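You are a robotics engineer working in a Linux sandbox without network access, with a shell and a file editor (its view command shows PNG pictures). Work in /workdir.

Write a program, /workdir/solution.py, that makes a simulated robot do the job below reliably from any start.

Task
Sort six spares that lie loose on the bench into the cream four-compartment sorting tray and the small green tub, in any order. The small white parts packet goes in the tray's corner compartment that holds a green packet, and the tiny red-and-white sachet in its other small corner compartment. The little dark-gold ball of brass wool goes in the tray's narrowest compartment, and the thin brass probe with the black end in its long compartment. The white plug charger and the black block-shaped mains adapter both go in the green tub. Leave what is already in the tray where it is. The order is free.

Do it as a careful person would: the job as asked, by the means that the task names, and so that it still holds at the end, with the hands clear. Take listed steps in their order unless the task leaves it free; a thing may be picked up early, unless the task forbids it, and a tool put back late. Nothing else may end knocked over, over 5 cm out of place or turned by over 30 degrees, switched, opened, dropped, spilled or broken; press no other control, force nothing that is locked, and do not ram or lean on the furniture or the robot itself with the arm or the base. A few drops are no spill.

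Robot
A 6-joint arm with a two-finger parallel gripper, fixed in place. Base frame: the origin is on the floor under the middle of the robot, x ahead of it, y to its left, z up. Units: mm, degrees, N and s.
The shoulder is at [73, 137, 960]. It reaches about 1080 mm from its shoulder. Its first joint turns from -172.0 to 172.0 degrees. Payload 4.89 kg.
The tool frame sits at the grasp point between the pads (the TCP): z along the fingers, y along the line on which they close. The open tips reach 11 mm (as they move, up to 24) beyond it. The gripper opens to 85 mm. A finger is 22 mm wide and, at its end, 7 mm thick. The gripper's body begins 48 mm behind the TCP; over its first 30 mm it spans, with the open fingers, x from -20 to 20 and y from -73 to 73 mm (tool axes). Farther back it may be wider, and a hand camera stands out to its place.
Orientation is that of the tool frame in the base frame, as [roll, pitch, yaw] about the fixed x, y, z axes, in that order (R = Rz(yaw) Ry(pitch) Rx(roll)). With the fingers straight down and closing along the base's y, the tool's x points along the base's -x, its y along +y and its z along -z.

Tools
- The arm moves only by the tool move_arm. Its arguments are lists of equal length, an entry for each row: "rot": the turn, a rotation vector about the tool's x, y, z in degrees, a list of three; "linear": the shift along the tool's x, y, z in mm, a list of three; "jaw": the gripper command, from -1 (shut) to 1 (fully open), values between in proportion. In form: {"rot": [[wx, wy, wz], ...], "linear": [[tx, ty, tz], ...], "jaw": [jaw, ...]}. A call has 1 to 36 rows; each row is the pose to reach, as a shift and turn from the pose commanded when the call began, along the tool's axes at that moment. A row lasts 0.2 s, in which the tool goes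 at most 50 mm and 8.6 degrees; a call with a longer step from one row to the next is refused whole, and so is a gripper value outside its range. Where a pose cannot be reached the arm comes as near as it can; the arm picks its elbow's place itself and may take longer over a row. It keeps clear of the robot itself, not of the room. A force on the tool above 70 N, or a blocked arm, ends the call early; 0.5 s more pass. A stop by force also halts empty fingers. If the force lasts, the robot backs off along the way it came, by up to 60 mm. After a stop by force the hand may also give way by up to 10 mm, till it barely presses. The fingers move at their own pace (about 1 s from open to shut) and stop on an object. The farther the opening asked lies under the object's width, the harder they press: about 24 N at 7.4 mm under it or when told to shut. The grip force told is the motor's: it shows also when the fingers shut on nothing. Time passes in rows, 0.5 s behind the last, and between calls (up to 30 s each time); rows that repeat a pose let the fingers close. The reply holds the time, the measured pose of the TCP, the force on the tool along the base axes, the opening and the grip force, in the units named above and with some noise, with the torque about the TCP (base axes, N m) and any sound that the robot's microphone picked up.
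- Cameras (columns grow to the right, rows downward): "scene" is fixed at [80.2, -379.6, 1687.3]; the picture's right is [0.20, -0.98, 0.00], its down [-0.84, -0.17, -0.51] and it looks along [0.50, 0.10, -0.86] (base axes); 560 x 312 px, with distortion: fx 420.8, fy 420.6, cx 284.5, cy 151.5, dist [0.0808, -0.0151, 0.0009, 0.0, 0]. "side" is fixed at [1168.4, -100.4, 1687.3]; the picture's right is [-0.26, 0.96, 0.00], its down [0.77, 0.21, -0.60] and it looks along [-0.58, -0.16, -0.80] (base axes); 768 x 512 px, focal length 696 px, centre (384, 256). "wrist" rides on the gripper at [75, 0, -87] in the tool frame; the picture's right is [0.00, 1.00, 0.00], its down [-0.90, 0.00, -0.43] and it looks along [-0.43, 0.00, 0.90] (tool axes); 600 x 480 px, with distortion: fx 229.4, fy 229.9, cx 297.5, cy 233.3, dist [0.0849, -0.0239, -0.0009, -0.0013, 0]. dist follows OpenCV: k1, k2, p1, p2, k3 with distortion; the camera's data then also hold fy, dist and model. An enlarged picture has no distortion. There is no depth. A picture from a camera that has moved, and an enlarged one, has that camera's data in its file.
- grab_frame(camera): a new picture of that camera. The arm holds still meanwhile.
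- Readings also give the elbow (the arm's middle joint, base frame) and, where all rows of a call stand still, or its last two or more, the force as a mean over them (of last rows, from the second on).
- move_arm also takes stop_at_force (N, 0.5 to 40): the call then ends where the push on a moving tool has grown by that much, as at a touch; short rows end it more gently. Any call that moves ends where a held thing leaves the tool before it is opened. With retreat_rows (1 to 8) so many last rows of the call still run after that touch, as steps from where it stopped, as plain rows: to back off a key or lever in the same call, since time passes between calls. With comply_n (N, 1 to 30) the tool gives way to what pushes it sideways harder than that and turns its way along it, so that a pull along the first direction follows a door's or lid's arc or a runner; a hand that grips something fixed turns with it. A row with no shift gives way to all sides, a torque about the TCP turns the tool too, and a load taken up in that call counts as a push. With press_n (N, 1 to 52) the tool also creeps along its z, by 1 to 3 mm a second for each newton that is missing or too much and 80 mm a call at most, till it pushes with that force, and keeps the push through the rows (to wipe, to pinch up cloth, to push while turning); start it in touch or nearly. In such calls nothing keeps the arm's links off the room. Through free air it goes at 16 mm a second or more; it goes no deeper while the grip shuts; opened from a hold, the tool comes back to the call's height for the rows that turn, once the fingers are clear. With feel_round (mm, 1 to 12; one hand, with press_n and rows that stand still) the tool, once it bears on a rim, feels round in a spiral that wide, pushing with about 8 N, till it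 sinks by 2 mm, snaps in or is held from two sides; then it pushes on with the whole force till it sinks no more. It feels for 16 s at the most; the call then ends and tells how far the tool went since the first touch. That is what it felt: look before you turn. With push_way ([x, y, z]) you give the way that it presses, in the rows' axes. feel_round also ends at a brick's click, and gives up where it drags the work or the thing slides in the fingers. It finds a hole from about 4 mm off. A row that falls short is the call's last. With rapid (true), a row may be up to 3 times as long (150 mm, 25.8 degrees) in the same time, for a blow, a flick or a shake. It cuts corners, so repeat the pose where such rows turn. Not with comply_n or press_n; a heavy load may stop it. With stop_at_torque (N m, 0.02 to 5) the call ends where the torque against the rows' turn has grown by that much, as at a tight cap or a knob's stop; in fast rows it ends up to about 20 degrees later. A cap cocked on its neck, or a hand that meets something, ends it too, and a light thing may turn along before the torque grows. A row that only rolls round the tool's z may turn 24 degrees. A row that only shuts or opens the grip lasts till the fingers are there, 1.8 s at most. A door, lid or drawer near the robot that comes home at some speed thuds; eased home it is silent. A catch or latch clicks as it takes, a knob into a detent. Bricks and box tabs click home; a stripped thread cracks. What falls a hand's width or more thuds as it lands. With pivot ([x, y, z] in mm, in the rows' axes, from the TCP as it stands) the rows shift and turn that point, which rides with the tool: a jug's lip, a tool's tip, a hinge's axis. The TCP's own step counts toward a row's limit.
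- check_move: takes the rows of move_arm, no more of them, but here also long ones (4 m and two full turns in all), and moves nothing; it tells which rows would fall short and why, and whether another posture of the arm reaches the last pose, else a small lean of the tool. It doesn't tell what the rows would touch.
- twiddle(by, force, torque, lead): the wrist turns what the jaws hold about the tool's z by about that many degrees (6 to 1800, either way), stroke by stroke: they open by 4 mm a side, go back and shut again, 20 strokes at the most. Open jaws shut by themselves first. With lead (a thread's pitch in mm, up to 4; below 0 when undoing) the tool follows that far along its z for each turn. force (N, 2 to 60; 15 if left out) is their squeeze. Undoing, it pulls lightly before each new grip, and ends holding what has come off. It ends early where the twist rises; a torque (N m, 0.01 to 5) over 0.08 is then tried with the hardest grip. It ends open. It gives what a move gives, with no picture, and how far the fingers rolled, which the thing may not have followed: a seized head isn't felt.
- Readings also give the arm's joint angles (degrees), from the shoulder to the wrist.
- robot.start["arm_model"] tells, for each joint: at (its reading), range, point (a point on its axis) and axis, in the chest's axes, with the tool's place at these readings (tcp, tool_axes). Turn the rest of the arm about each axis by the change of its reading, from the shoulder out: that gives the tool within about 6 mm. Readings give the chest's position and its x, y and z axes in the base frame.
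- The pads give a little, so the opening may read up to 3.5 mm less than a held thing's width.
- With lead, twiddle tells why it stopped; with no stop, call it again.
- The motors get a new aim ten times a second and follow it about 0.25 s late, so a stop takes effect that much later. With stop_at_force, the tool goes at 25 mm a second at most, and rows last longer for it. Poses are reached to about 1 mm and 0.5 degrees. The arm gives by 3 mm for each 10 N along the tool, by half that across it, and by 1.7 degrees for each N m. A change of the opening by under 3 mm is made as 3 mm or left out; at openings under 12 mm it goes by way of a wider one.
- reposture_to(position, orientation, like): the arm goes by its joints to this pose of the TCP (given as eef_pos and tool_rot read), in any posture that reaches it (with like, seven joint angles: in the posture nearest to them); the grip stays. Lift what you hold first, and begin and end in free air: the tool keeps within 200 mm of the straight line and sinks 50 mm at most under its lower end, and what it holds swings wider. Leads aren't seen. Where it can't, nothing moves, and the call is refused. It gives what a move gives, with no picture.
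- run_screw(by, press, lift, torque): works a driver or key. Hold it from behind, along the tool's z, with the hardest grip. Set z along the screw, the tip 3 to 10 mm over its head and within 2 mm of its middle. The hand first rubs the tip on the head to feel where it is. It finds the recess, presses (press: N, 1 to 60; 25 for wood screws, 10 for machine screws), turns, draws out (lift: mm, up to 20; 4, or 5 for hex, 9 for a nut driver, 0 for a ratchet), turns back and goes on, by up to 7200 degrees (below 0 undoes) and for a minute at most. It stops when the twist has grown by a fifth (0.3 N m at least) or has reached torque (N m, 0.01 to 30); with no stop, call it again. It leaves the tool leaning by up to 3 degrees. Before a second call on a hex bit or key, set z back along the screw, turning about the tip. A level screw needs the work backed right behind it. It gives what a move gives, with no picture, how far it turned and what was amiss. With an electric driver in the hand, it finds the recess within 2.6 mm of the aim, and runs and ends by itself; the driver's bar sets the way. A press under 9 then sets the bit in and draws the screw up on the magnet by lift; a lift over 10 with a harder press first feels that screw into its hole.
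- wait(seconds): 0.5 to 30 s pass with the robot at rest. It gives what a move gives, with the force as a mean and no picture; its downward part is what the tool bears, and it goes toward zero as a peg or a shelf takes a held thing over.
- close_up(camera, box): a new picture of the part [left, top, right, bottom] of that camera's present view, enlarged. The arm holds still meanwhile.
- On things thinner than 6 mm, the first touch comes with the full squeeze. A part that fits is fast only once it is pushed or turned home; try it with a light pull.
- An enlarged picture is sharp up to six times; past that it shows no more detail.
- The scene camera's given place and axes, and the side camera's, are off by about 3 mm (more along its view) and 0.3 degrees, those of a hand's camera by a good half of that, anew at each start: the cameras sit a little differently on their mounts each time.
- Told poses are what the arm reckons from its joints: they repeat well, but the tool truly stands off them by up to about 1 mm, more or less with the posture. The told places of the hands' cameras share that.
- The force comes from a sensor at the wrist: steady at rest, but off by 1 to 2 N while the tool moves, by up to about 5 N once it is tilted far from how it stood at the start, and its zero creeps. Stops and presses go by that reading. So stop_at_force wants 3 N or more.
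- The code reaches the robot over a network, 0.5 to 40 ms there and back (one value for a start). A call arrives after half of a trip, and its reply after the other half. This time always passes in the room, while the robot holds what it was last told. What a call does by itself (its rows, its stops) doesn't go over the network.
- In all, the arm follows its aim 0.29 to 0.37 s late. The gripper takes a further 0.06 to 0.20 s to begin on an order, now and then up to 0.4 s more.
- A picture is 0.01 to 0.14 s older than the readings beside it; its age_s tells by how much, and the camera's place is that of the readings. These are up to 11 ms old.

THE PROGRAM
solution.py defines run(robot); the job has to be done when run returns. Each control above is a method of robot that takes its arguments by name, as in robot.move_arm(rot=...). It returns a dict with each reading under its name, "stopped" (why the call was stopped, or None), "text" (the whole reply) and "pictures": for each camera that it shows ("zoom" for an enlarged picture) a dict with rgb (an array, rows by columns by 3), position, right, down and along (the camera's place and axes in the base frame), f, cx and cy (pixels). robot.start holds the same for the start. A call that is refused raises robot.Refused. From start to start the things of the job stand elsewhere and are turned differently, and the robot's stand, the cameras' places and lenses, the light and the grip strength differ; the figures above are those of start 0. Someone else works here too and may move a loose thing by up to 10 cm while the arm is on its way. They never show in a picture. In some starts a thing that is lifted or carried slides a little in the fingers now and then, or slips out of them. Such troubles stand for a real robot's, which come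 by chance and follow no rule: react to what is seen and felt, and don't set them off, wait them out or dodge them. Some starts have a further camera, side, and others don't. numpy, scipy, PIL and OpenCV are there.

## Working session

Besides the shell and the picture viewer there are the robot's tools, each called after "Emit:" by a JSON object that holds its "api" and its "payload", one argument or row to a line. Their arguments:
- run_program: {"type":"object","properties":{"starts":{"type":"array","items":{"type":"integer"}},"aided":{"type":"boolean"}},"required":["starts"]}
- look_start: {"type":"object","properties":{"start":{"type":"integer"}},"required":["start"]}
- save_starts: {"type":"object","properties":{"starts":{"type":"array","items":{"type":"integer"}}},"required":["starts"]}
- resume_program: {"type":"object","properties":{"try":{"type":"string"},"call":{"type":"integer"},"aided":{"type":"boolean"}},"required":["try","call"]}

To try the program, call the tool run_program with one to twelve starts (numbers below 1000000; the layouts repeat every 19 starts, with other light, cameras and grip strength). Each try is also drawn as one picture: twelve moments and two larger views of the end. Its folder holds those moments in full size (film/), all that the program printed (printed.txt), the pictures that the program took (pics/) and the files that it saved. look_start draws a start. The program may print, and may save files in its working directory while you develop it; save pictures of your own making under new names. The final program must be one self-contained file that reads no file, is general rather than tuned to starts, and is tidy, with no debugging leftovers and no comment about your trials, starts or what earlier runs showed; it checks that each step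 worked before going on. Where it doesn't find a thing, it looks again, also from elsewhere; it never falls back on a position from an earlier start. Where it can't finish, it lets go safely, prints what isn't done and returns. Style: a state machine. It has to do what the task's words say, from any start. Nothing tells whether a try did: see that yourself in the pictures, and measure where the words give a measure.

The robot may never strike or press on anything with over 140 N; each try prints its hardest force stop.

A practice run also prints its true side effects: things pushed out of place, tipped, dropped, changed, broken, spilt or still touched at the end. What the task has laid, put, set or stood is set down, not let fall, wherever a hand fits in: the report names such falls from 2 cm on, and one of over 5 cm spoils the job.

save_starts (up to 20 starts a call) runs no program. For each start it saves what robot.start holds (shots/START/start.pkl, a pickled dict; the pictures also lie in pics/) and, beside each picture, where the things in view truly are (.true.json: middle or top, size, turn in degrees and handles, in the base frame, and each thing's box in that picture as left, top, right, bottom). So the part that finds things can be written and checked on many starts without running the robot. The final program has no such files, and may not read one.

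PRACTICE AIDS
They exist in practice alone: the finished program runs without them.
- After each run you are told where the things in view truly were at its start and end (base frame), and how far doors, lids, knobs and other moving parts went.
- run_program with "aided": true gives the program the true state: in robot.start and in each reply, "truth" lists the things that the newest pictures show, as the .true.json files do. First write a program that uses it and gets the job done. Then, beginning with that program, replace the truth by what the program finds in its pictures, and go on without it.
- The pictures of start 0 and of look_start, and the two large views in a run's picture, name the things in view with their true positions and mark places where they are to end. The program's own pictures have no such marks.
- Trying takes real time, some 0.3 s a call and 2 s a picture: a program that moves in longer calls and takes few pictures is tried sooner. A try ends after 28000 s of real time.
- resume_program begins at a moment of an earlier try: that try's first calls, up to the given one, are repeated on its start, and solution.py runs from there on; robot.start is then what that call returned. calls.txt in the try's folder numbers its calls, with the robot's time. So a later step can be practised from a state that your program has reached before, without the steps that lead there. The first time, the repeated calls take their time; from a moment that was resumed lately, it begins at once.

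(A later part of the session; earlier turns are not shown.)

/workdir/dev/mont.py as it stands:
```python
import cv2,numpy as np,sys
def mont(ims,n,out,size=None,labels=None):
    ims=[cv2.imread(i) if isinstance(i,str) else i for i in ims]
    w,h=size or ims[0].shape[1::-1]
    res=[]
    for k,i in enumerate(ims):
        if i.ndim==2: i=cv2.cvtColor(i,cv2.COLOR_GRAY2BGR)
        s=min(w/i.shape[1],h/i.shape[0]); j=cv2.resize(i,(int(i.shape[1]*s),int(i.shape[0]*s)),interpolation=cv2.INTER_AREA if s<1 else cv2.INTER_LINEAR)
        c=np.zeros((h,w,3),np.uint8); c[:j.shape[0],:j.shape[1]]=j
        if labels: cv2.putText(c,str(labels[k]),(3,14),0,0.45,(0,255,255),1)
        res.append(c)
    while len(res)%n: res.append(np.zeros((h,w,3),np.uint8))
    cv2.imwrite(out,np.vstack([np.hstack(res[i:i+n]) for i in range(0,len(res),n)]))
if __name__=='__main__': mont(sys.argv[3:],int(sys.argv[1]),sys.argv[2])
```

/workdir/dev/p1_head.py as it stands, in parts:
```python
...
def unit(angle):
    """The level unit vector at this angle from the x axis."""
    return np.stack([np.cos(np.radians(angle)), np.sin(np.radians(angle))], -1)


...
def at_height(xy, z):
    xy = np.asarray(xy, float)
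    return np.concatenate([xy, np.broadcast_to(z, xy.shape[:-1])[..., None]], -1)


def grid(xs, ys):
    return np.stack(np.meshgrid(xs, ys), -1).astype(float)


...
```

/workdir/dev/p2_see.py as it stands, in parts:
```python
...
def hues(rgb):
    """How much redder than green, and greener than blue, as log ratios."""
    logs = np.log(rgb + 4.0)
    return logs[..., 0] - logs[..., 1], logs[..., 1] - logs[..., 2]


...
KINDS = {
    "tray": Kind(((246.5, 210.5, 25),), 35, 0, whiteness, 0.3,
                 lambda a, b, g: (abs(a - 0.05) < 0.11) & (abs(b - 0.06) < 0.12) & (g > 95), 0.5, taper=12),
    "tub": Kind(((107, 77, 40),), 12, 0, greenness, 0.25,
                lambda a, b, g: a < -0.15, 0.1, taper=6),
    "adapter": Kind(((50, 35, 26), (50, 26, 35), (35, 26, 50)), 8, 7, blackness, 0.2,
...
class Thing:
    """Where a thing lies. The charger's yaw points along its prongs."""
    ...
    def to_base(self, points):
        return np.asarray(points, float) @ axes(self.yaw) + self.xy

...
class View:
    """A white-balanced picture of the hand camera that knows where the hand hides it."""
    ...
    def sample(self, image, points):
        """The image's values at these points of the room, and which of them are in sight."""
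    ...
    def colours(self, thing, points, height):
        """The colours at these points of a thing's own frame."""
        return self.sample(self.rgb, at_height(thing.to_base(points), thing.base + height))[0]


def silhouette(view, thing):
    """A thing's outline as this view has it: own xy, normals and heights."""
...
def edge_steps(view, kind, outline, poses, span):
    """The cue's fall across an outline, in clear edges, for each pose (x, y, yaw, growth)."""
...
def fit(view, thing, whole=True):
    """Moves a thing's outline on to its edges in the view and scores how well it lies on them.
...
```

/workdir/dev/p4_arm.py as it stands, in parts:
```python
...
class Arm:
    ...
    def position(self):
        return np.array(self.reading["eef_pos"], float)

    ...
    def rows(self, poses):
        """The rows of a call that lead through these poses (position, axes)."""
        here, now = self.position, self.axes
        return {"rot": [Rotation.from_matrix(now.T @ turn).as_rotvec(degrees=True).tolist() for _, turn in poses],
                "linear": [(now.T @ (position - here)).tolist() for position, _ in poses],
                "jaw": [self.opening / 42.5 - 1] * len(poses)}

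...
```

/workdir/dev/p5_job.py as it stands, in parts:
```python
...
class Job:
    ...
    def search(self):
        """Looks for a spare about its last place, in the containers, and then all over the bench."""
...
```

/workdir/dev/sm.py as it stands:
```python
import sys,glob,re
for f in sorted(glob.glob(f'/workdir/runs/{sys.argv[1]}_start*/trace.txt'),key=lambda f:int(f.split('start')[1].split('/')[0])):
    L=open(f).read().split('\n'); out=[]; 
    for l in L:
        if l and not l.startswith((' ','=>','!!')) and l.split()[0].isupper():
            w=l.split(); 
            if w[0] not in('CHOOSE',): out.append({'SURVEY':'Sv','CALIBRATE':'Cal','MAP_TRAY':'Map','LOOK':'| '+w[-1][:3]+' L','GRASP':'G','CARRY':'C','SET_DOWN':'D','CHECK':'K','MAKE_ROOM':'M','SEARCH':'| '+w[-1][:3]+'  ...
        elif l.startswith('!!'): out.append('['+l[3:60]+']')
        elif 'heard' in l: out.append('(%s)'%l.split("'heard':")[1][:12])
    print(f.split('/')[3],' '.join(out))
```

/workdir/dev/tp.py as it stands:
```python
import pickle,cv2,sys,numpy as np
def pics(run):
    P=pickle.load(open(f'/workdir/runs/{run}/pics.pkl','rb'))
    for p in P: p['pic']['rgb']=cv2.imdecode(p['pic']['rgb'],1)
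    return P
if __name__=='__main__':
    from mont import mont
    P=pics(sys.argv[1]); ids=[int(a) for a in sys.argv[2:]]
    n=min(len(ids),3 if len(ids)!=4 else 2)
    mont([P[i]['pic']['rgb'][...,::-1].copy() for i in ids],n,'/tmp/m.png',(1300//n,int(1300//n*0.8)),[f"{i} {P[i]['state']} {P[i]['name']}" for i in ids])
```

```bash
cd /workdir/runs/010_start0; awk '/^LOOK packet/{p=1} p' trace.txt | grep -v "check every" | cut -c1-175 | head -75; cd ../010_start1; awk '/^LOOK sachet/{p=1} p' trace.txt | grep -v "check every" | cut -c1-175 | head -42
```

```text
LOOK packet
  146 t227 mv12 [440.9, -305.1, 841.5] g84.8 F[0.3, 0.0, 0.1]  
  147 pic 29
=> ['packet(401.0,-299.3,y171,h17,b750,s1.00)'] true [402.0, -299.0, 759.0] -9.0 [cpu 0.2]
GRASP packet
  148 t229 mv3 [383.8, -297.0, 825.4] g52.1 F[0.2, -0.4, 0.1]  
  149 t232 mv14G [383.1, -296.3, 780.5] g52.1 F[0.4, 0.7, 0.1]  
  150 t234 mv6G [383.3, -297.2, 775.4] g52.1 F[1.0, 0.3, 0.0]  
  151 t236 mv3 [383.2, -297.0, 775.5] g36.3 F[1.0, 0.7, 1.0]  
=> along 18 open 52 cross False cost 1.9 mid [-17.9   0.   17. ] [cpu 0.0]
CARRY packet
  153 t237 mv3 [383.1, -296.8, 813.7] g36.3 F[0.0, 0.1, -0.6] inhand [-19.  -0.  17.] tilt 0  
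  154 t240 mv10 [566.0, -460.3, 812.7] g36.3 F[0.1, 0.1, -0.1] inhand [-19.  -0.  17.] tilt 0  
  155 t241 mv4 [618.7, -532.1, 813.6] g36.0 F[0.7, 0.1, -0.3] inhand [-19.   0.  17.] tilt 0  
  156 pic 30
  158 t242 mv2 [618.6, -532.0, 840.1] g36.0 F[0.0, 0.2, 0.4] inhand [-19.  -0.  17.] tilt 0  
  159 t246 mv14 [744.8, -564.4, 949.6] g36.0 F[-0.1, 0.2, -0.2] inhand [-19.  -0.  17.] tilt 0  
  160 pic 31
  162 t250 mv14 [618.9, -531.4, 825.0] g36.0 F[0.6, 0.1, 0.4] inhand [-19.  -1.  17.] tilt 0  
=> [array([ 632.9, -521.7]), np.float64(35.9), array([ 0., -0.]), np.float64(752.0)] [cpu 0.7]
SET_DOWN packet
  163 t251 mv2 [618.1, -531.8, 808.9] g36.0 F[-0.1, 0.5, 0.2] inhand [-19.  -1.  17.] tilt 0  
  164 t253 mv9G [618.5, -532.9, 785.4] g36.0 F[-0.3, 0.6, 0.1] inhand [-19.  -0.  17.] tilt 1  
  165 t256 mv13G [619.0, -531.7, 777.5] g36.0 F[0.4, 0.4, 0.9] inhand [-19.  -1.  17.] tilt 1 stopped in row 12: the force on the tool changed by as much as was asked; the com
  166 t258 mv3 [619.0, -531.7, 777.5] g40.3 F[0.2, 0.6, 0.2] inhand [-19.  -1.  17.] tilt 0  
  167 t260 mv7 [618.5, -531.8, 822.3] g40.3 F[0.4, 0.8, 0.2]  
CHECK packet
  169 t261 mv2 [618.3, -531.6, 839.8] g40.3 F[0.7, 0.7, -1.1]  
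  170 t264 mv14 [743.9, -565.4, 950.4] g85.1 F[-0.1, 0.3, -0.8]  
  171 pic 32
  173 t266 mv2 [744.8, -565.2, 950.4] g85.1 F[0.3, 0.7, 0.0]  
  174 pic 33
!! the packet is not seen in its place
=> None true [635.0, -521.0, 761.0] 36.0 t0; tub(812.8,-106.4,y45,h40,b750,s0.99) tray(721.2,-533.1,y36,h25,b750,s0.88) [cpu 0.5]
CHOOSE packet
SEARCH packet
  176 t267 mv4 [673.0, -505.9, 968.6] g85.1 F[0.6, 0.1, -0.1]  
  177 pic 34
  179 t269 mv4 [601.8, -589.9, 969.9] g85.1 F[0.8, 0.9, 0.2]  
  180 pic 35
  181 check would fall short: row 1 (row 1: joint 3 at its end (1 is at the should
  183 t271 mv5 [733.4, -556.5, 949.5] g85.1 F[-0.3, -0.1, 0.2]  
  184 pic 36
  186 t274 mv12 [851.3, -145.9, 864.2] g85.1 F[0.4, 0.0, -0.4]  
  187 pic 37
  189 t277 mv8 [753.3, -133.1, 1079.6] g85.1 F[0.7, 0.2, -0.8]  
  190 pic 38
  192 t279 mv7 [676.0, -359.2, 1080.5] g85.1 F[0.6, 0.6, 0.3]  
  193 pic 39
  194 t281 mv7 [490.1, -260.6, 1081.1] g85.1 F[0.8, 0.3, 0.2]  
  195 pic 40
  196 t283 mv6 [545.9, -95.1, 1079.6] g85.1 F[0.2, 0.3, -0.1]  
  197 pic 41
  199 t287 mv13 [541.9, -540.8, 1080.3] g85.1 F[0.7, 0.4, 0.0]  
  200 pic 42
  202 t291 mv18 [759.3, 94.2, 1079.3] g85.1 F[1.0, 0.0, 0.3]  
  203 pic 43
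  204 t294 mv7 [544.3, 106.3, 1079.8] g85.1 F[0.6, 0.6, -0.7]  
  205 pic 44
  206 t297 mv15 [366.4, -419.4, 1080.7] g85.1 F[1.0, 0.8, 0.3]  
  207 pic 45
=> ['packet(717.9,-429.9,y37,h17,b750,s0.62)', 'packet(575.8,-268.0,y140,h17,b750,s0.61)'] true [635.0, -521.0, 761.0] 36.0 [cpu 2.2]
CHOOSE packet
LOOK charger
  208 t300 mv8 [410.2, -339.4, 841.7] g85.1 F[0.2, 0.6, -0.3]  
  209 pic 46
  210 t301 mv2 [411.8, -322.0, 842.0] g85.1 F[-0.3, 0.1, -0.1]  
  211 pic 47
  212 t304 mv12 [451.2, -318.8, 842.1] g85.1 F[-0.2, 0.4, 0.9]  
  213 pic 48
  214 t309 mv22 [361.1, -314.0, 842.2] g85.1 F[1.1, 0.2, -0.5]  
  215 pic 49
=> ['charger(579.9,-267.3,y58,h24,b750,s0.60)'] true [569.0, -257.0, 762.0] 151.0 [cpu 0.4]
CHOOSE charger
LOOK charger
LOOK sachet
  104 t158 mv12 [552.7, -123.7, 842.6] g85.1 F[0.4, -0.2, -0.2]  
  105 pic 24
=> ['sachet(516.4,-110.5,y162,h5,b750,s0.76)'] true [516.0, -112.0, 752.0] -18.0 [cpu 0.3]
GRASP sachet
  106 t160 mv3 [516.5, -110.5, 825.3] g31.8 F[0.1, -0.4, 0.3]  
  107 t164 mv15G [516.1, -111.2, 779.3] g31.8 F[0.2, 0.1, 0.2]  
  108 t166 mv9G [516.8, -110.8, 773.8] g31.8 F[0.0, -0.2, 0.4] stopped in row 7: the force on the tool changed by as much as was asked; the commanded pose now lies on the ro 
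  109 t167 mv3 [516.9, -110.7, 774.7] g20.4 F[0.0, -0.7, 2.4]  
  110 t168 mv2 [516.1, -109.9, 774.7] g20.0 F[0.2, 0.2, 0.6]  
  111 t170 mv3 [516.8, -110.6, 774.7] g15.9 F[0.1, 0.0, 0.3]  
  112 t171 mv3 [516.8, -110.6, 774.7] g15.9 F[0.0, 0.0, 0.5]  
  113 t172 mv3 [516.8, -110.6, 774.7] g19.6 F[0.2, -0.2, 0.0]  
  114 t175 mv3 [516.8, -110.5, 774.8] g15.9 F[0.1, -0.8, 0.8] stopped in row 3: the held thing left the tool; the commanded pose is now the measured one 
  115 t176 mv3 [516.8, -110.5, 774.8] g15.9 F[0.1, -0.5, 0.8]  
=> along 0 open 32 cross False cost 0.0 mid [ 0.2 -0.  22.3] [cpu 0.0]
CARRY sachet
  117 t178 mv3 [516.4, -110.2, 812.4] g24.8 F[0.4, -0.5, -0.3] inhand [ 0.  6. 57.] tilt 167  
  118 t181 mv10 [710.4, -273.4, 812.4] g14.1 F[0.1, -0.1, 0.4] inhand [ 57. 250.  62.] tilt 180  
  119 t182 mv4 [757.3, -337.9, 812.8] g14.1 F[0.0, -0.1, 0.0] inhand [ 54. 330.  60.] tilt 180  
  120 pic 25
  122 t183 mv2 [757.1, -338.0, 840.2] g14.1 F[0.2, -0.1, -0.1] inhand [ 54. 331.  86.] tilt 180  
  123 t187 mv14 [780.5, -457.3, 949.7] g14.1 F[0.4, -0.1, -0.1] inhand [440.  -5. 198.] tilt 180  
  124 pic 26
  126 t191 mv14 [757.8, -337.1, 824.5] g14.1 F[0.0, -0.4, 0.3] inhand [ 58. 329.  72.] tilt 180  
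=> [array([ 756.9, -337.7]), np.float64(36.0), array([ 0., -0.]), np.float64(752.0)] [cpu 0.5]
SET_DOWN sachet
  127 t192 mv2 [757.0, -337.8, 808.1] g14.1 F[-0.1, -0.1, 0.2] inhand [ 55. 329.  58.] tilt 180  
  128 t194 mv9G [757.0, -337.5, 785.3] g14.1 F[0.4, -0.6, 0.0] inhand [ 55. 330.  33.] tilt 180  
  129 t197 mv14G [757.0, -337.5, 777.5] g14.1 F[0.0, -0.4, 0.8] inhand [ 55. 330.  25.] tilt 180 stopped in row 12: the force on the tool changed by as much as was asked; the 
  130 t198 mv3 [757.0, -337.4, 777.5] g20.0 F[0.1, -0.3, 0.3] inhand [ 55. 330.  25.] tilt 180  
  131 t200 mv7 [756.9, -337.3, 822.3] g20.0 F[0.4, 0.1, -0.3]  
CHECK sachet
  133 t202 mv2 [757.0, -337.0, 839.9] g20.0 F[0.3, -0.2, -0.2]  
  134 t205 mv14 [779.6, -457.5, 949.8] g85.1 F[0.2, -0.1, 0.2]  
  135 pic 27
  137 t207 mv2 [780.9, -457.8, 950.1] g85.1 F[0.0, -0.1, 0.0]  
  138 pic 28
!! the sachet is not seen in its place
=> None true [518.0, -104.0, 752.0] -20.0 t180; tub(848.9,1.1,y45,h40,b750,s0.99) tray(757.1,-424.7,y36,h25,b750,s0.87) [cpu 1.4]
CHOOSE sachet
SEARCH sachet
```

```bash
cd /workdir/dev; python3 tp.py 010_start0 30 32 35 46 49 52; cp /tmp/m.png /tmp/m1.png; python3 tp.py 010_start1 24 25 26; cd ../runs/010_start0;  awk '/^LOOK packet/{n++} n>=2' trace.txt | grep -v "check every" | cut -c1-150 | head -50; cd ../010_start1; awk '/^LOOK sachet/{n++} n>=2' trace.txt | grep -v "check every" | cut -c1-150 | head -64
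```

```text
LOOK packet
  236 t350 mv13 [749.8, -405.6, 842.1] g84.8 F[0.9, 0.8, 0.2]  
  237 pic 53
  239 t353 mv14 [757.8, -493.1, 842.6] g84.8 F[0.4, 0.8, 0.8]  
  240 pic 54
  242 t357 mv12 [783.3, -464.6, 842.5] g84.8 F[0.0, 0.7, -0.7]  
  243 pic 55
  245 t362 mv22 [716.3, -524.6, 841.4] g84.8 F[0.3, 1.0, 0.4]  
  246 pic 56
=> ['packet(750.9,-478.0,y134,h17,b752,s0.55)'] true [635.0, -521.0, 761.0] 36.0 [cpu 0.9]
GRASP packet
  248 t365 mv12 [762.8, -490.6, 824.9] g41.9 F[-0.3, -0.2, -0.6]  
  249 t369 mv14G [763.8, -490.4, 786.7] g42.2 F[0.5, 0.7, 0.7] stopped in row 14: the force on the tool changed by as much as was asked; the commanded
!! a finger came down on something beside the packet
  250 t370 mv3 [763.6, -490.6, 840.0] g41.9 F[0.3, -0.4, 0.2]  
CHOOSE packet
LOOK packet
  252 t372 mv2 [778.8, -506.9, 842.2] g85.1 F[0.4, 0.7, 0.1]  
  253 pic 57
  255 t373 mv2 [764.8, -492.3, 841.7] g85.1 F[0.3, 0.4, 0.3]  
  256 pic 58
  258 t376 mv12 [787.2, -461.3, 842.1] g85.1 F[-0.4, 0.1, 0.1]  
  259 pic 59
  261 t380 mv12 [755.3, -495.9, 842.2] g85.1 F[0.1, 1.0, 0.2]  
  262 t382 mv11 [726.9, -527.9, 842.0] g85.1 F[0.6, 0.3, -0.2]  
  263 pic 60
=> ['packet(751.1,-477.8,y133,h17,b752,s0.54)'] true [635.0, -521.0, 761.0] 36.0 [cpu 1.1]
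GRASP packet
  265 t386 mv11 [763.2, -490.9, 824.8] g41.9 F[0.0, -0.2, -0.6]  
  266 t389 mv14G [763.7, -490.9, 786.8] g41.9 F[-0.1, 0.2, 0.1] stopped in row 14: the force on the tool changed by as much as was asked; the commande
!! a finger came down on something beside the packet
  267 t390 mv3 [763.7, -490.9, 840.0] g41.9 F[0.2, 0.2, -0.6]  
CHOOSE packet
LOOK packet
  269 t392 mv2 [778.2, -506.3, 842.1] g85.1 F[-0.1, 0.9, 0.0]  
  270 pic 61
  272 t393 mv2 [764.8, -493.0, 842.2] g85.1 F[0.8, 0.9, 0.6]  
  273 pic 62
  275 t396 mv12 [788.9, -461.9, 841.0] g85.1 F[0.2, -0.1, 0.2]  
  276 pic 63
=> ['packet(746.5,-480.5,y127,h17,b772,s0.51)'] true [635.0, -521.0, 761.0] 36.0 [cpu 0.7]
GRASP packet
  278 t400 mv12 [745.7, -479.9, 825.8] g52.5 F[0.7, 0.5, 0.2]  
  279 t401 mv2 [746.7, -480.8, 824.8] g52.5 F[0.6, 0.4, -0.4]  
  280 t403 mv8G [746.3, -480.6, 802.4] g52.5 F[0.1, 0.8, 0.6]  
  281 t405 mv5G [746.3, -480.6, 797.5] g52.5 F[0.8, 0.3, 0.0]  
  282 t407 mv3 [746.3, -480.6, 797.6] g0.0 F[0.9, 0.6, 0.1]  
!! the fingers shut to 0.0 mm, not on the packet
  283 t409 mv3 [746.3, -480.5, 797.5] g52.1 F[0.9, 0.5, 0.0]  
  284 t410 mv3 [746.4, -480.9, 840.7] g52.1 F[0.4, -0.4, -0.2]  
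LOOK sachet
  202 t296 mv12 [555.2, -117.3, 843.3] g85.1 F[0.1, -0.5, 0.2]  
  203 pic 42
=> ['sachet(517.8,-103.1,y160,h5,b750,s0.82)'] true [518.0, -104.0, 752.0] -20.0 [cpu 0.2]
GRASP sachet
  204 t298 mv3 [517.7, -102.8, 824.5] g32.6 F[0.1, -0.6, 0.0]  
  205 t301 mv14G [518.0, -103.0, 779.6] g32.6 F[0.2, -0.4, 0.1]  
  206 t303 mv9G [517.5, -103.4, 774.2] g32.6 F[0.1, 0.3, 1.1] stopped in row 7: the force on the tool changed by as much as was asked; the commanded p
  207 t305 mv3 [517.5, -103.5, 774.5] g20.7 F[-0.1, -1.6, 2.1]  
  208 t306 mv2 [517.5, -103.5, 774.5] g20.7 F[0.0, -1.5, 2.3]  
  209 t307 mv3 [517.4, -103.4, 774.7] g14.8 F[-0.2, -0.1, 0.9]  
  210 t308 mv3 [517.4, -103.4, 774.7] g14.8 F[0.0, -0.2, 0.5]  
  211 t310 mv3 [517.6, -103.2, 774.6] g19.6 F[0.1, -0.2, 0.5]  
  212 t311 mv3 [517.6, -103.2, 774.7] g14.8 F[0.0, -0.4, 0.5]  
  213 t312 mv3 [517.6, -103.2, 774.7] g14.8 F[0.2, -0.3, 0.7]  
  214 t314 mv3 [517.6, -103.0, 774.6] g19.6 F[0.0, -0.3, 0.4]  
  215 t315 mv3 [517.6, -103.0, 774.7] g14.8 F[-0.3, -0.6, 0.7]  
  216 t317 mv3 [517.6, -103.0, 774.7] g14.8 F[0.2, -0.7, 1.0]  
  217 t318 mv3 [517.8, -103.0, 774.6] g19.6 F[0.5, 0.9, 2.9]  
  218 t319 mv2 [517.7, -103.0, 774.7] g20.0 F[0.1, -0.7, 0.7]  
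  219 t321 mv3 [517.6, -102.8, 775.8] g14.1 F[0.4, -0.3, 0.3]  
  220 t322 mv3 [517.6, -102.8, 775.8] g14.1 F[0.2, -0.2, 0.1]  
  221 t323 mv3 [517.6, -102.8, 775.8] g20.0 F[0.3, -0.3, 0.1]  
  222 t325 mv3 [517.6, -102.8, 775.8] g14.1 F[0.4, -0.3, 0.1]  
  223 t326 mv3 [517.6, -102.8, 775.8] g14.1 F[0.4, -0.4, 0.4]  
  224 t328 mv3 [517.6, -102.8, 775.8] g20.0 F[0.3, -0.3, 0.1]  
  225 t329 mv3 [517.6, -102.8, 775.8] g14.1 F[0.4, -0.2, -0.1]  
  226 t330 mv3 [517.6, -102.8, 775.8] g14.1 F[0.2, -0.4, 0.2]  
  227 t332 mv3 [517.6, -102.8, 775.8] g20.0 F[0.4, -0.2, 0.4]  
  228 t333 mv3 [517.6, -102.8, 775.8] g14.1 F[0.3, -0.4, 0.1]  
  229 t334 mv3 [517.6, -102.8, 775.8] g14.1 F[0.4, -0.4, 0.0]  
  230 t336 mv3 [517.6, -102.8, 775.8] g20.0 F[0.4, -0.4, -0.1]  
  231 t337 mv3 [517.6, -102.8, 775.8] g12.9 F[0.3, -0.5, 0.2]  
  232 t339 mv3 [517.6, -102.8, 775.8] g12.9 F[0.4, -0.3, -0.1]  
!! the fingers shut to 12.9 mm, not on the sachet
  233 t340 mv3 [517.6, -102.8, 775.8] g31.8 F[0.3, -0.3, 0.0]  
  234 t341 mv3 [517.6, -102.9, 839.1] g31.8 F[0.3, -0.5, -0.2]  
CHOOSE sachet
LOOK sachet
  235 t343 mv3 [555.4, -117.1, 842.8] g85.1 F[0.1, -0.2, 0.1]  
  236 pic 43
  237 t345 mv4 [505.1, -192.9, 841.8] g85.1 F[0.4, -0.4, -0.1]  
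  238 pic 44
  239 t348 mv12 [512.4, -154.8, 841.9] g85.1 F[0.2, -0.4, 0.2]  
  240 pic 45
=> ['sachet(487.0,-184.8,y160,h5,b750,s0.94)'] true [486.0, -185.0, 752.0] -20.0 [cpu 0.5]
GRASP sachet
  241 t351 mv12 [487.2, -185.2, 825.3] g31.4 F[0.4, 0.1, 0.0]  
  242 t355 mv15G [486.7, -184.7, 779.2] g31.4 F[0.4, -0.2, 0.5]  
  243 t357 mv9G [486.7, -184.9, 773.9] g31.4 F[0.1, -0.2, 0.5] stopped in row 7: the force on the tool changed by as much as was asked; the commanded 
  244 t359 mv3 [486.7, -184.6, 774.5] g19.6 F[0.1, -0.5, 2.5]  
  245 t360 mv2 [486.6, -184.5, 774.6] g19.6 F[0.5, 0.1, 0.7]  
  246 t361 mv3 [486.6, -184.6, 774.7] g14.8 F[0.2, -0.4, 0.2]  
  247 t362 mv3 [486.6, -184.6, 774.7] g14.8 F[0.4, -0.4, 0.5]  
  248 t364 mv3 [486.6, -184.6, 774.7] g19.6 F[0.6, -0.1, -0.1]  
  249 t365 mv3 [486.6, -184.6, 774.7] g14.8 F[0.5, -0.3, 0.5]  
  250 t366 mv3 [486.6, -184.6, 774.7] g14.8 F[0.4, -0.2, 0.2]  
  251 t368 mv3 [486.6, -184.6, 774.7] g19.6 F[0.4, -0.3, 0.4]  
  252 t369 mv3 [486.7, -184.6, 774.8] g15.9 F[0.4, 0.0, 0.3]  
  253 t371 mv3 [486.6, -184.6, 774.8] g15.9 F[0.6, -0.2, 0.4]  
  254 t372 mv3 [486.7, -184.6, 774.8] g20.0 F[0.2, -0.1, 0.4]  
  255 t374 mv3 [486.7, -184.7, 774.9] g15.9 F[0.3, -0.2, 0.5] stopped in row 3: the held thing left the tool; the commanded pose is now the measured o
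  256 t376 mv3 [486.7, -184.7, 774.9] g15.9 F[0.4, -0.1, 0.1] stopped in row 3: the held thing left the tool; the commanded pose is now the measured o
=> along 0 open 32 cross False cost 0.0 mid [-0.3  0.  22.4] [cpu 0.1]
```

View /tmp/m1.png

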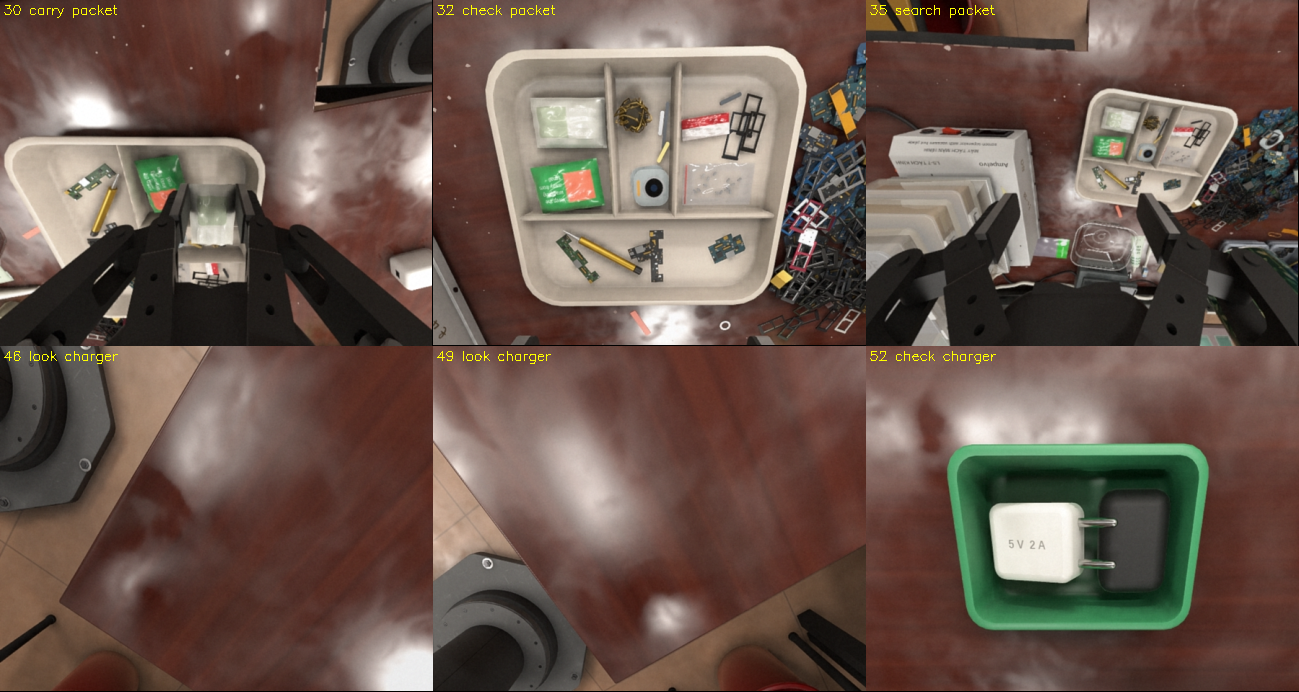

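```bash
cd /workdir/dev
python3 - <<'E'
import glob,re,numpy as np
for f in sorted(glob.glob('/workdir/runs/010*/trace.txt')):
    cur=None; rows={}; k=0
    for l in open(f):
        if l.startswith('CARRY'): k+=1; cur=(k,l.split()[1])
        m=re.search(r'inhand \[([^\]]*)\] tilt (\d+)',l)
        if m: rows.setdefault(cur,[]).append([float(x) for x in m[1].split()]+[int(m[2])])
    print(f[14:25],[(c[1][:3],np.ptp(np.array(v)[:-1,:3],axis=0).astype(int).tolist()) for c,v in rows.items() if len(v)>1 and np.ptp(np.array(v)[:-1,:3],axis=0).max()>2])
E
cat > ev.py <<'E'
import sys,glob,time
for f in ('p1_head','p2_see','p3_plan'): exec(open(f'/workdir/dev/{f}.py').read())
from tp import pics
TN={'charger':'plug charger','adapter':'mains adapter','probe':'brass probe','ball':'brass wool ball','sachet':'paste sachet','packet':'narrow parts packet'}
def view(p): return View(p['pic'],p['white'],p['shift'],p['hold'])
def runs(pat): return [f.split('/')[-2] for f in sorted(glob.glob(f'/workdir/runs/{pat}*/pics.pkl'))]
def truth(p,n):
    t=p['truth'].get(TN.get(n))
    if n=='tray':
        t=p['truth'].get('front middle compartment'); y=t['yaw']+180; c=np.array(t.get('centre',t.get('top')))[:2]
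        return Thing(n,c+2*unit(y)-40*unit(y+90),y,KINDS[n].sizes[0])
    if n=='tub':
        t=p['truth'].get('green tub'); return Thing(n,np.array(t.get('centre',t.get('top')))[:2],t['yaw'],KINDS[n].sizes[0])
    if t is None: return None
    c=np.array(t['centre'][:2]); y=t['yaw']; sz=KINDS[n].sizes[0]
    if n=='charger': c=c-9*unit(y)
    return Thing(n,c,y,sz,t['foot_top_z'][0])
E
python3 - <<'E'
import sys; sys.path.insert(0,'/workdir/dev')
from ev import *
for r in runs('010'):
    P=pics(r); o=[]
    for i,p in enumerate(P):
        if p['state']=='carry' and p['pic']['rgb'].shape[0]==480 and p['pose'][0][2]<860:
            c=truth(p,'tub' if p['name'] in('adapter','charger') else 'tray'); v=view(p)
            f=fit(v,c,False); b=max(fit(v,replace(c,xy=c.xy+25*unit(a)),False).score for a in (0,120,240))
            o.append('%d%s %.2f d%.0f (%.1f)'%(i,p['name'][:3],f.score,np.linalg.norm(f.xy-c.xy),b))
    print(r,' | '.join(o))
E
```

```text
010_start0/ []
010_start1/ [('sac', [440, 336, 173])]
010_start2/ []
010_start3/ []
010_start4/ [('cha', [3, 0, 5])]
010_start5/ []
010_start0 15ada 0.99 d1 (0.6) | 19sac 0.68 d3 (0.6) | 22pro 0.65 d2 (0.5) | 27bal 0.71 d5 (0.5) | 30pac 0.66 d13 (0.5) | 51cha 0.99 d1 (0.7)
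010_start1 15ada 1.00 d2 (0.8) | 19cha 0.99 d1 (0.8) | 22pac 0.87 d2 (0.6) | 25sac 0.46 d14 (0.5) | 37pro 0.97 d2 (0.8) | 40bal 0.89 d4 (0.7) | 48sac 0.66 d15 (0.5)
010_start2 15ada 0.98 d1 (0.8) | 19cha 0.99 d1 (0.9) | 22pac 0.87 d2 (0.6) | 25sac 0.42 d12 (0.4) | 29pro 0.93 d1 (0.8) | 32bal 0.93 d1 (0.6)
010_start3 15ada 1.00 d0 (0.6) | 19cha 0.99 d0 (0.7) | 22pac 0.87 d1 (0.7) | 25sac 0.62 d5 (0.6) | 28pro 0.68 d3 (0.5) | 31bal 0.86 d1 (0.5)
010_start4 21pac 0.87 d3 (0.6) | 24sac 0.43 d1 (0.5) | 28pro 0.82 d3 (0.7) | 31bal 0.89 d4 (0.7) | 34ada 1.00 d1 (0.8) | 54cha 0.99 d1 (0.8)
010_start5 15ada 1.00 d1 (0.7) | 26cha 0.74 d1 (0.6) | 29pac 0.94 d2 (0.6) | 32sac 0.51 d4 (0.5) | 36pro 0.72 d3 (0.5) | 39bal 0.86 d4 (0.7)
```

```bash
cd /workdir/dev; python3 - <<'E'
import sys; sys.path.insert(0,'/workdir/dev')
from ev import *
def m(v,c):
    k=KINDS[c.name]; (s,),(seen,)=edge_steps(v,k,silhouette(v,c),np.array([[*c.xy,c.yaw,0]]),5)
    return (s[seen]>0.7).mean() if seen.any() else 0, seen.sum()
for r in runs('010'):
    P=pics(r); o=[]
    for i,p in enumerate(P):
        if p['state']=='carry' and p['pic']['rgb'].shape[0]==480 and p['pose'][0][2]<860:
            c=truth(p,'tub' if p['name'] in('adapter','charger') else 'tray'); v=view(p)
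            b=[m(v,replace(c,xy=c.xy+25*unit(a)))[0] for a in range(0,360,45)]
            o.append('%d%s %.2f n%d (%.1f %.1f)'%(i,p['name'][:3],*m(v,c),np.median(b),max(b)))
    print(r,' | '.join(o))
E
python3 tp.py 010_start2 15 19 22 25 29 32
```

```text
010_start0 15ada 1.00 n20 (0.1 0.6) | 19sac 0.92 n12 (0.4 0.6) | 22pro 0.85 n13 (0.1 0.8) | 27bal 0.80 n10 (0.2 1.0) | 30pac 0.87 n15 (0.3 0.5) | 51cha 1.00 n29 (0.2 1.0)
010_start1 15ada 1.00 n18 (0.1 0.5) | 19cha 1.00 n28 (0.2 1.0) | 22pac 1.00 n13 (0.2 1.0) | 25sac 1.00 n7 (0.2 0.9) | 37pro 0.92 n26 (0.4 0.6) | 40bal 0.89 n19 (0.2 1.0) | 48sac 1.00 n7 (0.3 0.9)
010_start2 15ada 1.00 n17 (0.1 0.4) | 19cha 1.00 n27 (0.2 1.0) | 22pac 1.00 n13 (0.1 1.0) | 25sac 1.00 n6 (0.4 1.0) | 29pro 0.81 n26 (0.3 0.6) | 32bal 0.64 n11 (0.2 1.0)
010_start3 15ada 1.00 n20 (0.1 0.6) | 19cha 1.00 n29 (0.2 1.0) | 22pac 1.00 n12 (0.2 1.0) | 25sac 0.85 n13 (0.3 0.7) | 28pro 0.85 n13 (0.1 0.8) | 31bal 0.73 n11 (0.2 1.0)
010_start4 21pac 1.00 n14 (0.2 1.0) | 24sac 0.86 n7 (0.3 0.8) | 28pro 0.88 n16 (0.3 0.8) | 31bal 0.73 n11 (0.2 1.0) | 34ada 1.00 n33 (0.1 0.8) | 54cha 1.00 n25 (0.0 0.4)
010_start5 15ada 1.00 n20 (0.1 0.7) | 26cha 1.00 n3 (0.0 0.2) | 29pac 1.00 n14 (0.2 1.0) | 32sac 0.86 n7 (0.4 0.8) | 36pro 0.86 n14 (0.1 0.8) | 39bal 0.67 n12 (0.2 0.8)
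```

View /tmp/m.png

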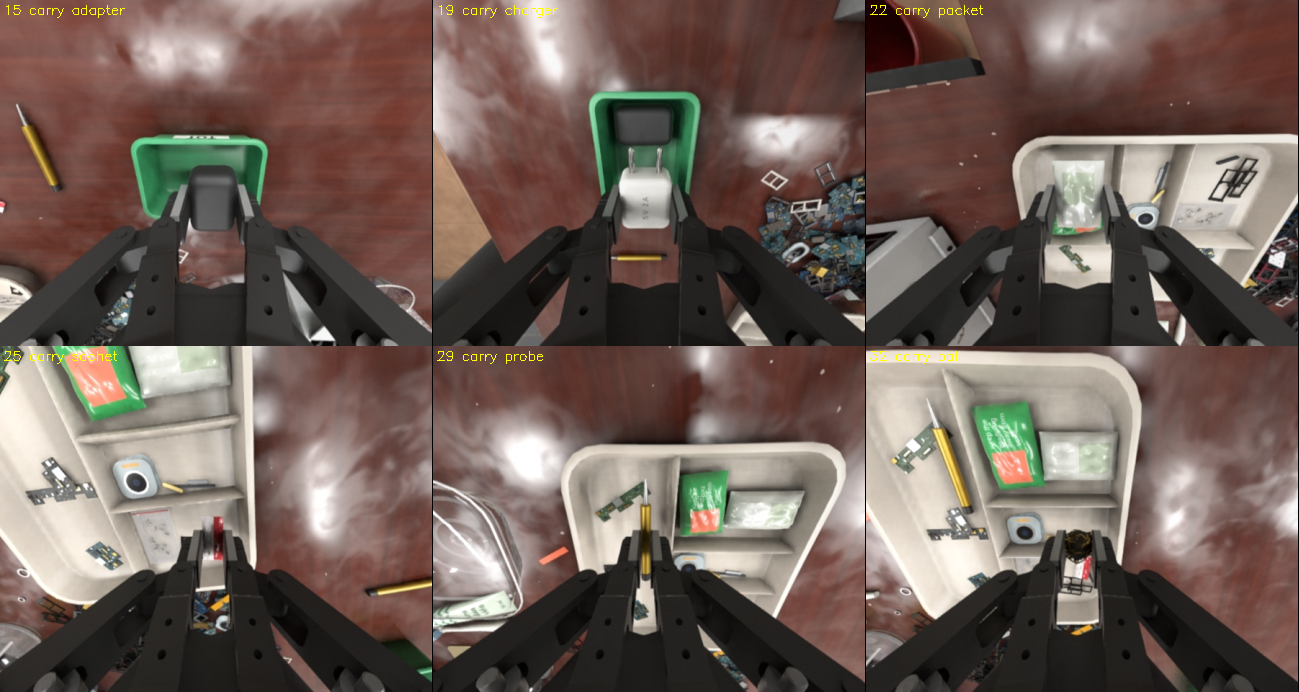

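```bash
cd /workdir/dev; grep -A12 "^CARRY charger" ../runs/010_start4/trace.txt | cut -c1-130 | grep inhand; python3 - <<'E'
import sys; sys.path.insert(0,'/workdir/dev')
from ev import *
from mont import mont
ims=[]
for r in runs('010'):
    P=pics(r)
    p=[p for p in P if p['state']=='final_check'][-1]; v=view(p); t=truth(p,'tray')
    PL=grid(np.arange(-123,30,.5),np.arange(-30,105.1,.5))
    rgb=v.colours(t,PL,10); a,b=hues(cv2.GaussianBlur(rgb,(0,0),1.5))
    ims+= [rgb[...,::-1].astype(np.uint8).copy(), np.clip((a+.15)*900,0,255).astype(np.uint8)]
    o=[]
    for n in ('packet','charger'):
      for st in ('look','final_check'):
        for p in P:
            if p['state']==st and (st!='look' or p['name']==n):
                th=truth(p,n); v=view(p); L,W,H=th.size
                c,seen=v.sample(v.rgb,at_height(th.to_base(grid(np.linspace(-.38,.38,15)*L,np.linspace(-.32,.32,9)*W)),th.base+H*.8))
                if seen.all() and np.linalg.norm(v.position[:2]-th.xy)<110:
                    a,b=hues(c); o.append('%s/%s a%s b%s'%(n[:3],st[0],np.percentile(a*100,[15,50,85]).round().astype(int),np.percentile(b*100,[15,50,85]).round().astype(int))); break
    a,b=hues(rgb); print(r,' '.join(o),'floor %.2f %.2f'%(np.median(a),np.median(b)))
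mont(ims,4,'/tmp/a.png')
E
```

```text
  230 t336 mv4 [620.5, -346.9, 829.8] g36.0 F[0.4, -0.5, -0.4] inhand [10.  0. 20.] tilt 0  
  231 t339 mv13 [836.3, -82.2, 829.9] g36.0 F[0.1, -0.8, 0.4] inhand [ 9.  0. 20.] tilt 0  
  233 t341 mv5 [831.5, -88.2, 830.8] g36.0 F[-0.4, 0.4, -1.2] inhand [ 9.  0. 19.] tilt 23  
  234 t344 mv13G [831.2, -88.6, 795.6] g36.0 F[-0.1, 0.1, -0.5] inhand [ 8.  0. 24.] tilt 23  
  235 t346 mv13G [831.9, -89.0, 793.0] g36.0 F[-0.2, 0.5, 0.5] inhand [ 8.  0. 24.] tilt 23 stopped in row 7: the force on the too
  236 t348 mv10G [831.5, -88.7, 793.1] g36.0 F[-0.4, 0.2, 0.1] inhand [ 7. -0. 24.] tilt 23 stopped in row 4: the force on the too
  237 t349 mv3 [831.4, -88.7, 793.1] g40.0 F[-0.6, 0.3, -0.5] inhand [ 7. -0. 25.] tilt 20  
010_start0 pac/l a[-6 -3 -1] b[ 0  2 10] pac/f a[-6 -3 -2] b[ 0  3 10] cha/l a[-1  0  0] b[0 0 0] cha/f a[-2 -2 -1] b[-1  0  1] floor 0.04 0.05
010_start1 pac/l a[-3  0  0] b[0 0 8] pac/f a[-4  0  0] b[0 0 7] cha/l a[0 0 0] b[0 0 0] cha/f a[0 0 0] b[0 0 0] floor 0.05 0.05
010_start2 pac/l a[-5  0  0] b[ 2  3 11] pac/f a[-4  0  1] b[ 1  3 10] cha/l a[1 1 1] b[1 1 2] cha/f a[0 0 1] b[0 0 1] floor 0.05 0.06
010_start3 pac/l a[-5 -1  0] b[ 0  2 10] pac/f a[-5 -2 -1] b[-1  3 10] cha/l a[-1 -1  0] b[-1  0  0] cha/f a[-1 -1  0] b[0 0 1] floor 0.05 0.05
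010_start4 pac/l a[-6 -2  0] b[ 0  1 11] pac/f a[-6 -2  0] b[ 0  3 10] cha/l a[-1  0  0] b[0 0 0] cha/f a[-1  0  0] b[0 0 0] floor 0.03 0.06
010_start5 pac/l a[-4 -1  0] b[ 0  3 11] pac/f a[-4 -1  0] b[ 0  3 10] cha/l a[0 1 1] b[0 1 2] cha/f a[-1  0  0] b[-1  0  1] floor 0.06 0.06
```

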